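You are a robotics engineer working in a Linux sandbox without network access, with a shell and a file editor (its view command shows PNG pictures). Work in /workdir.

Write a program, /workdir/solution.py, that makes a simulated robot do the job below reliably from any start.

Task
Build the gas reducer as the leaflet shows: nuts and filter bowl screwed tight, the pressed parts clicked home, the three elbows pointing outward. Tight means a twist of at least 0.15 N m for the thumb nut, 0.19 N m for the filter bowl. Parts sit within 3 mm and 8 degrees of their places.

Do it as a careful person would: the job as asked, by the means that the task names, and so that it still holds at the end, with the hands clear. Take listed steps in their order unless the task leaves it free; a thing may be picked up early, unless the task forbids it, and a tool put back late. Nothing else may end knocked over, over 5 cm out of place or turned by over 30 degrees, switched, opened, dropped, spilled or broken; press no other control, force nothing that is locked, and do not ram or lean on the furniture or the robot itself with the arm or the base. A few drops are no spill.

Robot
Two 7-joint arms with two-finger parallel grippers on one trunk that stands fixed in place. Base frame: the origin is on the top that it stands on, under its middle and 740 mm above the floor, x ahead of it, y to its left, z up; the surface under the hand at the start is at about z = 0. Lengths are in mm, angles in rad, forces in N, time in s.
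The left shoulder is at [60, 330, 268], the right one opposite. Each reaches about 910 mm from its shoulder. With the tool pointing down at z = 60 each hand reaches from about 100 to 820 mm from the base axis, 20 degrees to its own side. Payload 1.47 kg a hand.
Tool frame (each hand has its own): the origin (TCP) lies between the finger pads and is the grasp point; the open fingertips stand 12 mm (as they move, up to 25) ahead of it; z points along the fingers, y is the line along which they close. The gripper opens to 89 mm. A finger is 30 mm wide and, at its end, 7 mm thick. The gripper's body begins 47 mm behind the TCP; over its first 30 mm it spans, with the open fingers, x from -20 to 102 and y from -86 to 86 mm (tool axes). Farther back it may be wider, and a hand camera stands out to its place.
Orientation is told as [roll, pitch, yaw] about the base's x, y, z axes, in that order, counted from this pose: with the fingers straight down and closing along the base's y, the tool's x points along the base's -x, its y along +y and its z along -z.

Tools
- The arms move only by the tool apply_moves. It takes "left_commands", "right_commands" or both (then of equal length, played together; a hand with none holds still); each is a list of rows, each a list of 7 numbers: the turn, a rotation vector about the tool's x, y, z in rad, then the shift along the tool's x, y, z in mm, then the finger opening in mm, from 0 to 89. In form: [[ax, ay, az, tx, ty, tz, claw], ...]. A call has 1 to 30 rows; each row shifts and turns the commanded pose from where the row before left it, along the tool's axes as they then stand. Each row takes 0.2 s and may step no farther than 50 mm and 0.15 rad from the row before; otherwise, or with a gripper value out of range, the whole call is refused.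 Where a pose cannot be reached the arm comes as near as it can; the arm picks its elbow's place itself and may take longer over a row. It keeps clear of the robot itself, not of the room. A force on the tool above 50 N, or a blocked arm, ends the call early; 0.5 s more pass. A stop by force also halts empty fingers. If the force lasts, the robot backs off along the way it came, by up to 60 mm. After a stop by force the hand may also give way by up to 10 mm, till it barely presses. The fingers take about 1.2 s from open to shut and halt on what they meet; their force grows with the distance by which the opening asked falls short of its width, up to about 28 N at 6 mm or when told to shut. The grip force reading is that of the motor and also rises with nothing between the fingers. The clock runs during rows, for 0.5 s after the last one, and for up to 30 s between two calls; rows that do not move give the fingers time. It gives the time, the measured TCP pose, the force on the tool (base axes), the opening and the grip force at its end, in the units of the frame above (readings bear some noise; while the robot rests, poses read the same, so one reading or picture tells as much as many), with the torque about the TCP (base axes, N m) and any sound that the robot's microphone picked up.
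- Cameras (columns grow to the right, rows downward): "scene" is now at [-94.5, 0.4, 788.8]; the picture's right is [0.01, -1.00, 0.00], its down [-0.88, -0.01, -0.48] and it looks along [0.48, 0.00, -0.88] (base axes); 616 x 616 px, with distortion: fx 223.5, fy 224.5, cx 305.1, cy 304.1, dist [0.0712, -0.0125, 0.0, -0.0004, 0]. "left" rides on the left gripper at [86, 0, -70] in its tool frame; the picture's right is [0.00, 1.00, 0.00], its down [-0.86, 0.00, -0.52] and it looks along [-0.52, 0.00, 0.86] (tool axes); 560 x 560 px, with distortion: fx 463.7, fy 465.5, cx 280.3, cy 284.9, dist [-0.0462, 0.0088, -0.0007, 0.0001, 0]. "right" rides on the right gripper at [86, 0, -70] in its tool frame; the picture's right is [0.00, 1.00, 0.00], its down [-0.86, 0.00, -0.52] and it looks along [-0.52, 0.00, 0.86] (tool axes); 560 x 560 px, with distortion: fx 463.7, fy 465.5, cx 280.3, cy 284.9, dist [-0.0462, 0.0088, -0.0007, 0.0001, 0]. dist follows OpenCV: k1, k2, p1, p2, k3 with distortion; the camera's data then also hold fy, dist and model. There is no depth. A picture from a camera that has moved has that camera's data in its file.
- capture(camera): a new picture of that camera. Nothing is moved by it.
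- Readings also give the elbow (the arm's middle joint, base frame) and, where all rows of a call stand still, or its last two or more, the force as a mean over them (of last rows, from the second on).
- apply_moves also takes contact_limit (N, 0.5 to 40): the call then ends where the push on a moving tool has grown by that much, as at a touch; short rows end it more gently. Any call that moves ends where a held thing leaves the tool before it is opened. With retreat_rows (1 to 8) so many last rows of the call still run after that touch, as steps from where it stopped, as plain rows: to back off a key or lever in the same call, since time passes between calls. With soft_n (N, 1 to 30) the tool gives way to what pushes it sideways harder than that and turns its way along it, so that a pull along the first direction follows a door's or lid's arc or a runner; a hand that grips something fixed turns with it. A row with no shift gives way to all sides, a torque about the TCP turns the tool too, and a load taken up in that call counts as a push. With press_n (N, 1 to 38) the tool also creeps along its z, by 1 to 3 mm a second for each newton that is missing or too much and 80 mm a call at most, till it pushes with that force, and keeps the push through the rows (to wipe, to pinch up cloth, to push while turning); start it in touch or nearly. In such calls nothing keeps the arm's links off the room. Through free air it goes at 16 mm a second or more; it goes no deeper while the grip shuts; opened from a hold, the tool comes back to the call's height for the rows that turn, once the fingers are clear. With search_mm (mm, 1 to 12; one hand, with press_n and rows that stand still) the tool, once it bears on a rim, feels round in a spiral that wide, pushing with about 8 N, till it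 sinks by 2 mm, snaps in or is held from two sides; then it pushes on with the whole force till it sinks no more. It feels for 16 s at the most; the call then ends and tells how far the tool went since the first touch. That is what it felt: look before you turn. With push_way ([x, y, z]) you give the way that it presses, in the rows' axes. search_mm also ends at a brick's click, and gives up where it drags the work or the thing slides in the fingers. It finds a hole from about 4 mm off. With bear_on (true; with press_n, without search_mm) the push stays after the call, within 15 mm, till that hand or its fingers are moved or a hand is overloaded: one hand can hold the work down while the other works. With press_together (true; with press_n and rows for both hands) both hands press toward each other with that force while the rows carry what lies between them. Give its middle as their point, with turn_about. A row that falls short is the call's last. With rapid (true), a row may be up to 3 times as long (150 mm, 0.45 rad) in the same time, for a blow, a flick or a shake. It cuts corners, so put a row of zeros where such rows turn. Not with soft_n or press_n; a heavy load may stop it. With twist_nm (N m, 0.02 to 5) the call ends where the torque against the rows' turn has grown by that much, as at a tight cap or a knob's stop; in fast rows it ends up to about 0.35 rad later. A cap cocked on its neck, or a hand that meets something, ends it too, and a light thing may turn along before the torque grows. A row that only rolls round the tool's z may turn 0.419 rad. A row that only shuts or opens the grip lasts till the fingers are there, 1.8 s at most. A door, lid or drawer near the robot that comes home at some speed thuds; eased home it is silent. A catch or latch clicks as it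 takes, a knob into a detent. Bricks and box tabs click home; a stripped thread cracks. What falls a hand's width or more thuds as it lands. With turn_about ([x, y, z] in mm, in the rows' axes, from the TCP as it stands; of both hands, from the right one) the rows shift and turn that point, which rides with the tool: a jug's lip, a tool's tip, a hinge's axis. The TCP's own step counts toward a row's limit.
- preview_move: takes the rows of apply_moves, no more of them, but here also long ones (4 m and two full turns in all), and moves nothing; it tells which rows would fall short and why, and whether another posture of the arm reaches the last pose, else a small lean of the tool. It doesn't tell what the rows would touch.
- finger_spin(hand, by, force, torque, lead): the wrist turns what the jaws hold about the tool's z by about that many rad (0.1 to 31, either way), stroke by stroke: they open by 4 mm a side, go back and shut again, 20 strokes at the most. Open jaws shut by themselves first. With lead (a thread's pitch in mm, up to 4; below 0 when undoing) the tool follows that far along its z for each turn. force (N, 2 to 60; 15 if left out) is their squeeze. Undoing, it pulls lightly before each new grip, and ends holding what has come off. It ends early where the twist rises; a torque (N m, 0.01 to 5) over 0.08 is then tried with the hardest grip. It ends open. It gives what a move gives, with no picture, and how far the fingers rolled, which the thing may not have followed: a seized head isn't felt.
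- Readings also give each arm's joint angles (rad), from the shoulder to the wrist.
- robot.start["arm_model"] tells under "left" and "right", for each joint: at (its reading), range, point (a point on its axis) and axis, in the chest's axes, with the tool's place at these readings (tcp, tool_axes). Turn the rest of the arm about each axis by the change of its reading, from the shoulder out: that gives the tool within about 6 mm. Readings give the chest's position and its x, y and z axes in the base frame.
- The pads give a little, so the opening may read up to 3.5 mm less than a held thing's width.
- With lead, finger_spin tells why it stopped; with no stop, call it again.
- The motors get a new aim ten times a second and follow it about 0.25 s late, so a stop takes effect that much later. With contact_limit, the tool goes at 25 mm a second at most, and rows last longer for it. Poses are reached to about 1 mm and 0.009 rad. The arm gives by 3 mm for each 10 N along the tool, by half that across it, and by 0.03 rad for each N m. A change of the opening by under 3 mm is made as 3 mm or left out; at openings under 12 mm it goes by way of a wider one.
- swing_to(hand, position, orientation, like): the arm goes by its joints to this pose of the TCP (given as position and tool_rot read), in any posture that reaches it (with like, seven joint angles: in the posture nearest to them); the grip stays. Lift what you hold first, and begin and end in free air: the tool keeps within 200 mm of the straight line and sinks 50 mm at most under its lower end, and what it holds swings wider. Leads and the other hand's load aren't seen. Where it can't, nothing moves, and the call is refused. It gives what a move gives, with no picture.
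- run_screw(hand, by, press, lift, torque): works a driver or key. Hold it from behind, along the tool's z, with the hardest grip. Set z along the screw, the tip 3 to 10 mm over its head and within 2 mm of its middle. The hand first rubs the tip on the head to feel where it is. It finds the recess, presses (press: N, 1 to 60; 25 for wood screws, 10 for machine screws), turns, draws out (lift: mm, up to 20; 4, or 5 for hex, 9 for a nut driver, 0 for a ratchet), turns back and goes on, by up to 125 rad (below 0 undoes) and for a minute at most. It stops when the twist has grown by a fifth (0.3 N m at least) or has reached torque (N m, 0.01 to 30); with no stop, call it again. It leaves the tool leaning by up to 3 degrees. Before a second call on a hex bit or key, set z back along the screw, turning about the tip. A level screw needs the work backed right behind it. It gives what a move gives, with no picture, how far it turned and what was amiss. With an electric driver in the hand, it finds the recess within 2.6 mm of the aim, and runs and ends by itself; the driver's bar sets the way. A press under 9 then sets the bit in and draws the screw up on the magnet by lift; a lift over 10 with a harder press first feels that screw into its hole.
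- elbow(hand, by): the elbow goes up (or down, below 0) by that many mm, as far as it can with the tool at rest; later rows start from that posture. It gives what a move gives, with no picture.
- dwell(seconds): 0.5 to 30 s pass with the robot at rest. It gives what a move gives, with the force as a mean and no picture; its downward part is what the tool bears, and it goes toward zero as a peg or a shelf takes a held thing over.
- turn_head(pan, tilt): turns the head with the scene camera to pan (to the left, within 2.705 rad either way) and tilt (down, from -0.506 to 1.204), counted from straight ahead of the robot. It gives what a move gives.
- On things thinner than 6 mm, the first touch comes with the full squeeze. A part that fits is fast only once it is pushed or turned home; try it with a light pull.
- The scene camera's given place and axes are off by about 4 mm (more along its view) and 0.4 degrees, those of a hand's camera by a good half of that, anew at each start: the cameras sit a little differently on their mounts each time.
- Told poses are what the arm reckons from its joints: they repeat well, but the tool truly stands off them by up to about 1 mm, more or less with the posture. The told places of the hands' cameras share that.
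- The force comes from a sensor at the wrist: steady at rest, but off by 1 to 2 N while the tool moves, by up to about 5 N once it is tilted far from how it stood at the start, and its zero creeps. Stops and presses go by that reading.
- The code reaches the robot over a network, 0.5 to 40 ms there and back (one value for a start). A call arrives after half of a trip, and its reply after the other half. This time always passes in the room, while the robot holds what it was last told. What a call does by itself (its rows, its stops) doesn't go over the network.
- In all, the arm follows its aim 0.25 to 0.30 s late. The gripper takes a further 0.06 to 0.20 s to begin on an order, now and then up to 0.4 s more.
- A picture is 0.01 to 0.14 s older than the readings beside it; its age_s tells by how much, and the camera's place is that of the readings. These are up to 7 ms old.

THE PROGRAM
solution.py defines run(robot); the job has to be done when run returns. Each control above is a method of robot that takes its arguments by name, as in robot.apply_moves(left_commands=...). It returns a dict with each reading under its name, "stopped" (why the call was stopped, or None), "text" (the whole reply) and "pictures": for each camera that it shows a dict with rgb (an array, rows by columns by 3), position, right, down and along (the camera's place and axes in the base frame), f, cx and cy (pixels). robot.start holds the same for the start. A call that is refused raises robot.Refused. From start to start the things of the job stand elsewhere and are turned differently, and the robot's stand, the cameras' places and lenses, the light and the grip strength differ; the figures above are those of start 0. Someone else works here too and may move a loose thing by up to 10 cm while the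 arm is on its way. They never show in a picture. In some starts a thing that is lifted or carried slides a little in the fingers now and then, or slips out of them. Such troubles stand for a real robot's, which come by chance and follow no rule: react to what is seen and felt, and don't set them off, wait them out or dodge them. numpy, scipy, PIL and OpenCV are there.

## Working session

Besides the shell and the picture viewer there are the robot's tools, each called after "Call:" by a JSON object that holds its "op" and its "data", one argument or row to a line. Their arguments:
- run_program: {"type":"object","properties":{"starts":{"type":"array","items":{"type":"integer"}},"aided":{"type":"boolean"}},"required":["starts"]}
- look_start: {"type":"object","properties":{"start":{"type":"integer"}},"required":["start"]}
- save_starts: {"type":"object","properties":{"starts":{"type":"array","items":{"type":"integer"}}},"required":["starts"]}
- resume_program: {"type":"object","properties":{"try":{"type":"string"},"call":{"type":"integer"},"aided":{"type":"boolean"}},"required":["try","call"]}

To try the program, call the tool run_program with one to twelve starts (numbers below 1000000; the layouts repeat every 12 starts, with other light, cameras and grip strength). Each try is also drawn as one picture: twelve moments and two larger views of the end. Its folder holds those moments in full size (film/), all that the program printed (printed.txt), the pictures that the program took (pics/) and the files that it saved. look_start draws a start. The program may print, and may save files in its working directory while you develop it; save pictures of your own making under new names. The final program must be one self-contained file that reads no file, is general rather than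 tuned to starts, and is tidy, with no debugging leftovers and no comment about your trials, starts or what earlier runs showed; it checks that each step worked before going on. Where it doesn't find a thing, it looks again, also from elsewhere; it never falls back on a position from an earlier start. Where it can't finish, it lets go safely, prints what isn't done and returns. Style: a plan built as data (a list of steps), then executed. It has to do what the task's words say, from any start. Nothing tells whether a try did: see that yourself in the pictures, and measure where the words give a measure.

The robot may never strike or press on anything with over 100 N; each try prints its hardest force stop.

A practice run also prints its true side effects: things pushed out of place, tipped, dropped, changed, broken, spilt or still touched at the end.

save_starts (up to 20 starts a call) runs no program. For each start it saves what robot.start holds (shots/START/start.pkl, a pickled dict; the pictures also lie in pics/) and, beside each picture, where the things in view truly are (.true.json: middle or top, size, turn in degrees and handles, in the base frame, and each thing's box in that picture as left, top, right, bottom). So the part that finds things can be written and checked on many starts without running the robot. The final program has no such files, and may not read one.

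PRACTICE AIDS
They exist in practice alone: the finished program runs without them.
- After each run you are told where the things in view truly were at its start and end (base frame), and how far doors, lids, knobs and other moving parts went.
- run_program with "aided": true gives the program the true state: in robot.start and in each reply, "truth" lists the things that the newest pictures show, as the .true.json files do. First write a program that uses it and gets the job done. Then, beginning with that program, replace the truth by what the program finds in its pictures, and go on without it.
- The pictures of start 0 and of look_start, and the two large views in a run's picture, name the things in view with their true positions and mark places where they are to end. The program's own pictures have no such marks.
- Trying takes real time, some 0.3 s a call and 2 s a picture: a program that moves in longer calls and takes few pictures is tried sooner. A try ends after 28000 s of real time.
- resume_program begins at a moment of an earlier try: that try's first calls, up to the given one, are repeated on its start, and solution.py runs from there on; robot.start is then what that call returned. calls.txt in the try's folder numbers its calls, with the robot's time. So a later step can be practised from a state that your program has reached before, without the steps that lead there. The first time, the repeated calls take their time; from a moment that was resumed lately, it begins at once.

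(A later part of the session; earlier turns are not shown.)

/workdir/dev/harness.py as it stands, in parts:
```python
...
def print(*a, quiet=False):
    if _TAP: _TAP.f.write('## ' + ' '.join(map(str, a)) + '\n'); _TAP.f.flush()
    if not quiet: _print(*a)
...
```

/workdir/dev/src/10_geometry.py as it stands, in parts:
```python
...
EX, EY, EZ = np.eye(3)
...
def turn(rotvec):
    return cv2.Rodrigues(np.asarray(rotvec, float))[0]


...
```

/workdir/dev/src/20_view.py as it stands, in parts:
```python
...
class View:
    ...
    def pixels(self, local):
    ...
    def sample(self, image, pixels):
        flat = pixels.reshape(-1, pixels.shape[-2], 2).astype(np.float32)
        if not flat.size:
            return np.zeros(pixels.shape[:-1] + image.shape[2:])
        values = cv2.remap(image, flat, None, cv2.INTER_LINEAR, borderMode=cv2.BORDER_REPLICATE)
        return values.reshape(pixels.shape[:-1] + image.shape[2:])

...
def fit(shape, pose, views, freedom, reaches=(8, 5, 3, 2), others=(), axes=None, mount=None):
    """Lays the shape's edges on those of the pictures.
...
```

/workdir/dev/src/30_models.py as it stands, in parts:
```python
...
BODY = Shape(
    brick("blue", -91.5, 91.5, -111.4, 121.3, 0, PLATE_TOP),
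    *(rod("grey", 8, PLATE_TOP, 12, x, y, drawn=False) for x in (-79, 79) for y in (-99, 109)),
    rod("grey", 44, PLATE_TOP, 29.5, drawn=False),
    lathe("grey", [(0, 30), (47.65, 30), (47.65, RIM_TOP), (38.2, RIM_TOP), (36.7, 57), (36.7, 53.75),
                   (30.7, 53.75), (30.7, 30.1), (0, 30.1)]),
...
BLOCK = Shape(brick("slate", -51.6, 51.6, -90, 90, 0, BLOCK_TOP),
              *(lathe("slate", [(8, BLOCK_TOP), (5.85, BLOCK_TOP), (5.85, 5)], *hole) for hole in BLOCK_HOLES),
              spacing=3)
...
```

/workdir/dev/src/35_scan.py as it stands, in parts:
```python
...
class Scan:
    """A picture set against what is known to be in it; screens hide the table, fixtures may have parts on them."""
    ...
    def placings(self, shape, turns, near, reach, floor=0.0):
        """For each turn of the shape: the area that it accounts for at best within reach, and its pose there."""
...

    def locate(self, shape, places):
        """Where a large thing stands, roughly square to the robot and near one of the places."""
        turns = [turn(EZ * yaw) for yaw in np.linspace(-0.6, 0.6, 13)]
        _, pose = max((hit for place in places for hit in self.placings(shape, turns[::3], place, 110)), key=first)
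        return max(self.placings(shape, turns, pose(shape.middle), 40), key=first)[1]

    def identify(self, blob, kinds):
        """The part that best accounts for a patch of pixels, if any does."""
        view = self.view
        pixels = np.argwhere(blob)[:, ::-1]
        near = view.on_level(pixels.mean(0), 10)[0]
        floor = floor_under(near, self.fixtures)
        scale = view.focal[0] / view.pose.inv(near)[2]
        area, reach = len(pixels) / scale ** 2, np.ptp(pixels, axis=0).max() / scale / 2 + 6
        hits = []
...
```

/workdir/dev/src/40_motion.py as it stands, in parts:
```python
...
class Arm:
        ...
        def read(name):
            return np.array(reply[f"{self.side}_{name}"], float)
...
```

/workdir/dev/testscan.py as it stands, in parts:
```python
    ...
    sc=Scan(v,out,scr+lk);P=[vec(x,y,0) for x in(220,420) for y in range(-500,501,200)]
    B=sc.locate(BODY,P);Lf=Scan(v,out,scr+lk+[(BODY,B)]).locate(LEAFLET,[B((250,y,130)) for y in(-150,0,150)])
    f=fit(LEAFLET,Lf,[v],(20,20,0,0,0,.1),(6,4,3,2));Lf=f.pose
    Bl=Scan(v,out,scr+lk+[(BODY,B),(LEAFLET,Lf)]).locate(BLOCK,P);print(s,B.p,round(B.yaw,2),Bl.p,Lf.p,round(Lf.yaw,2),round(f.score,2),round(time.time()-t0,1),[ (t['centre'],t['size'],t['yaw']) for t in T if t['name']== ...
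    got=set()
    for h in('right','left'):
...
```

View /tmp/a.png

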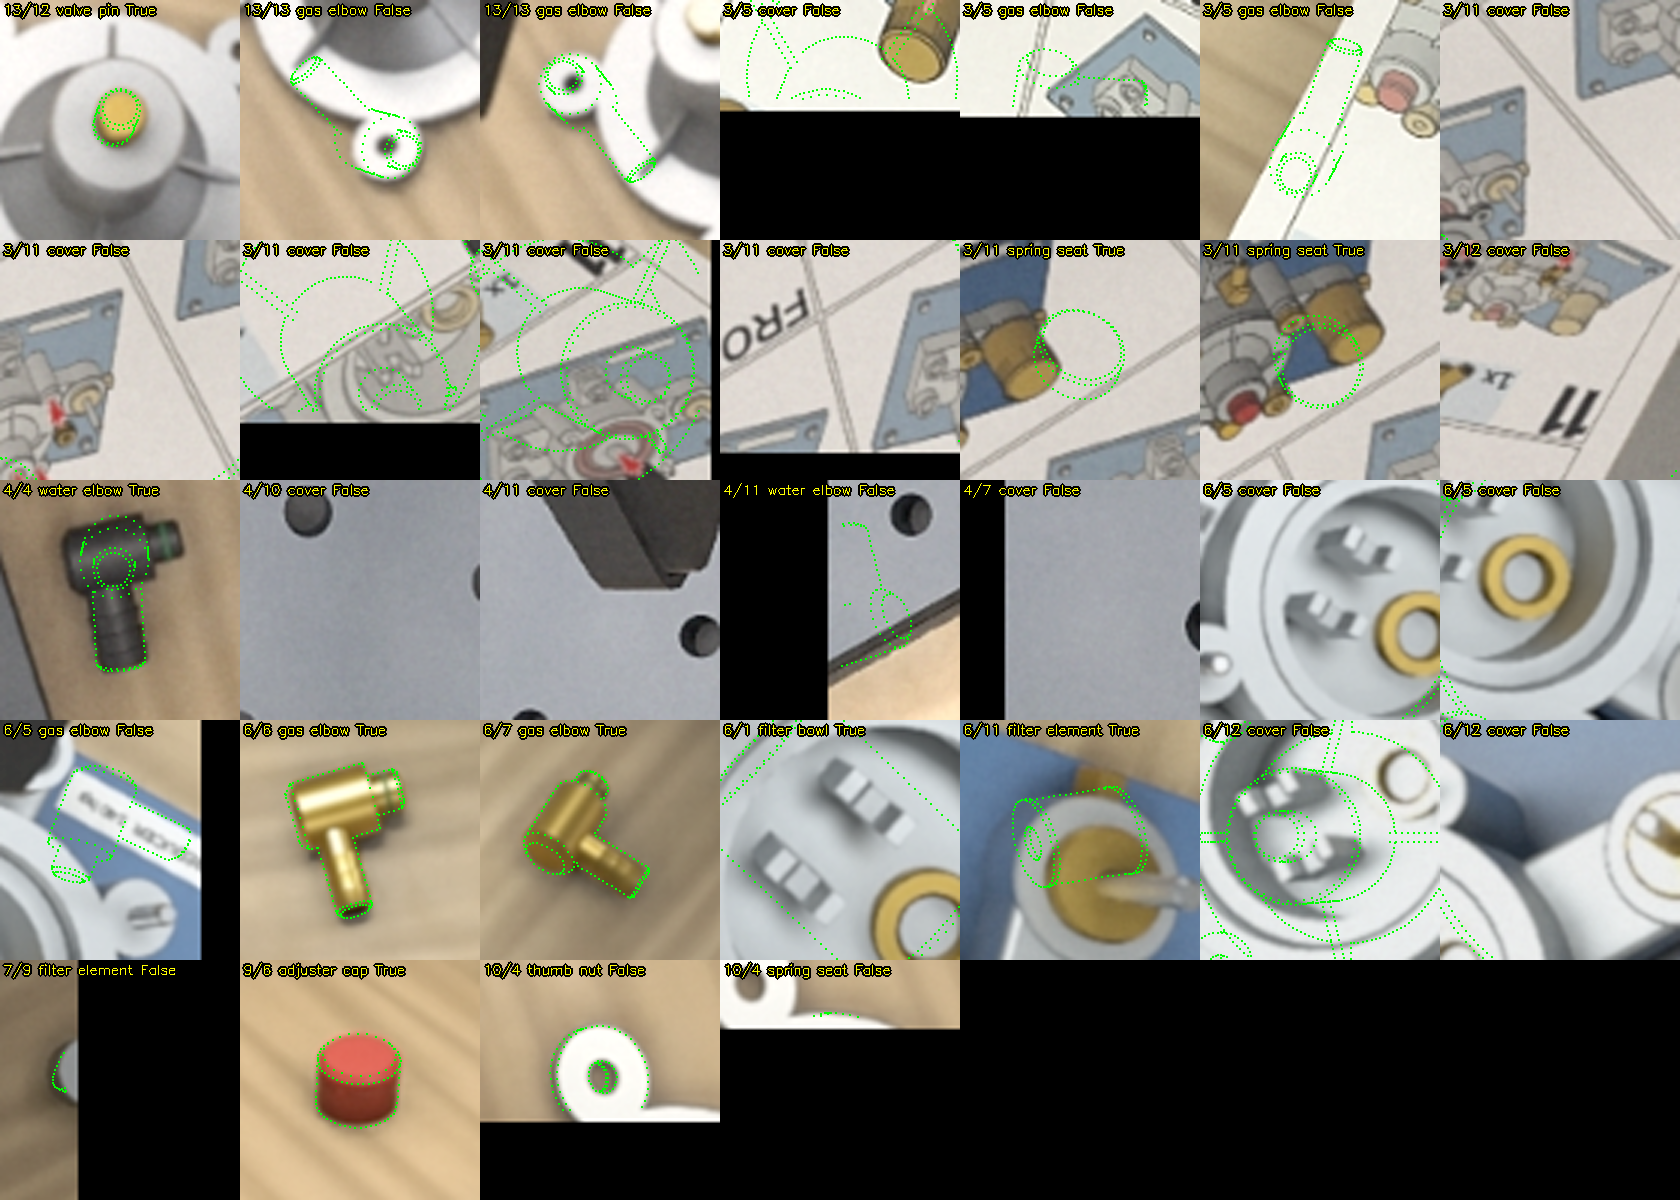

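```bash
cd /workdir; python3 - <<'E'
p='dev/src/35_scan.py';s=open(p).read()
a=s.index('    def locate(');b=s.index('    def identify(')
s=s[:a]+'''    def locate(self, shape, places):
        """The fit of a large thing that stands roughly square to the robot and near one of the places."""
        turns = [turn(EZ * yaw) for yaw in np.linspace(-0.6, 0.6, 13)]
        hits = [max(self.placings(shape, turns[::3], place, 110), key=first) for place in places]
        fits = []
        for _, pose in sorted(hits, key=first)[-6:]:
            area, pose = max(self.placings(shape, turns, pose(shape.middle), 40), key=first)
            found = fit(shape, pose, [self.view], (15, 15, 0, 0, 0, 0.1), (5, 3, 2))
            fits.append((area * found.score ** 2, found))
        return max(fits, key=first)[1]

'''+s[b:]
open(p,'w').write(s)
p='dev/src/20_view.py';s=open(p).read()
s=s.replace('''        flat = pixels.reshape(-1, pixels.shape[-2], 2).astype(np.float32)
        if not flat.size:
            return np.zeros(pixels.shape[:-1] + image.shape[2:])
''','''        if not pixels.size:
            return np.zeros(pixels.shape[:-1] + image.shape[2:])
        flat = pixels.reshape(-1, pixels.shape[-2], 2).astype(np.float32)
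''');open(p,'w').write(s)
p='dev/testscan.py';s=open(p).read()
s=s.replace("B=sc.locate(BODY,P);","fb=sc.locate(BODY,P);B=fb.pose;").replace("(-150,0,150)])","(-150,0,150)]).pose").replace("Bl=Scan(","fl=Scan(").replace(".locate(BLOCK,P);print(s,",".locate(BLOCK,P);Bl=fl.pose;print(s,round(fb.score,2),round(fl.score,2),")
s=s.replace("    got=set()","    if sys.argv[1]=='x': continue\n    got=set()")
open(p,'w').write(s)
E
python3 dev/testscan.py x 13 3 4 6 7 9 10 11 2>&1 | head -8 | cut -c1-110
```

```text
13 0.76 0.23 [340.67 201.5    0.  ] 0.01 [229.4 460.2   0. ] [524.94 200.19   0.  ] -0.06 0.94 1.7 []
3 0.7 0.98 [343.92 103.17   0.  ] -0.0 [ 262.61 -144.71    0.  ] [522.31  71.02   0.  ] 0.03 0.98 1.5 []
4 0.76 0.98 [336.44 209.12   0.  ] 0.01 [257.43 -40.61   0.  ] [492.07 231.12   0.  ] -0.03 0.94 1.6 [([595.0,
6 0.25 0.93 [ 247.37 -302.71    0.  ] -0.59 [ 265.34 -250.22    0.  ] [ 129.9  -551.23    0.  ] 0.36 0.16 1.6 
7 0.75 0.98 [342.03  99.41   0.  ] 0.0 [ 262.2  -149.64    0.  ] [519.23  84.34   0.  ] 0.04 0.97 1.5 []
9 0.71 0.97 [347.87 106.38   0.  ] 0.0 [ 259.95 -147.38    0.  ] [518.56  84.56   0.  ] 0.0 0.98 1.6 []
10 0.73 0.95 [346.16 -49.97   0.  ] 0.01 [ 281.44 -308.93    0.  ] [541.55 -98.16   0.  ] -0.02 0.92 1.6 []
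11 0.72 0.98 [351.62  98.87   0.  ] 0.01 [ 272.15 -151.26    0.  ] [548.81  47.08   0.  ] -0.01 0.88 1.6 []
```

```bash
cd /workdir; sed -e "s/    if sys.argv\[1\]=='x': continue/    ims.append((v.rgb[...,::-1]*(.45+.55*sc.open[...,None])).astype(np.uint8)[130:480]);continue/" dev/testscan.py > /tmp/t.py; python3 /tmp/t.py a 13 6 >/dev/null
```

```text
(no output)
```

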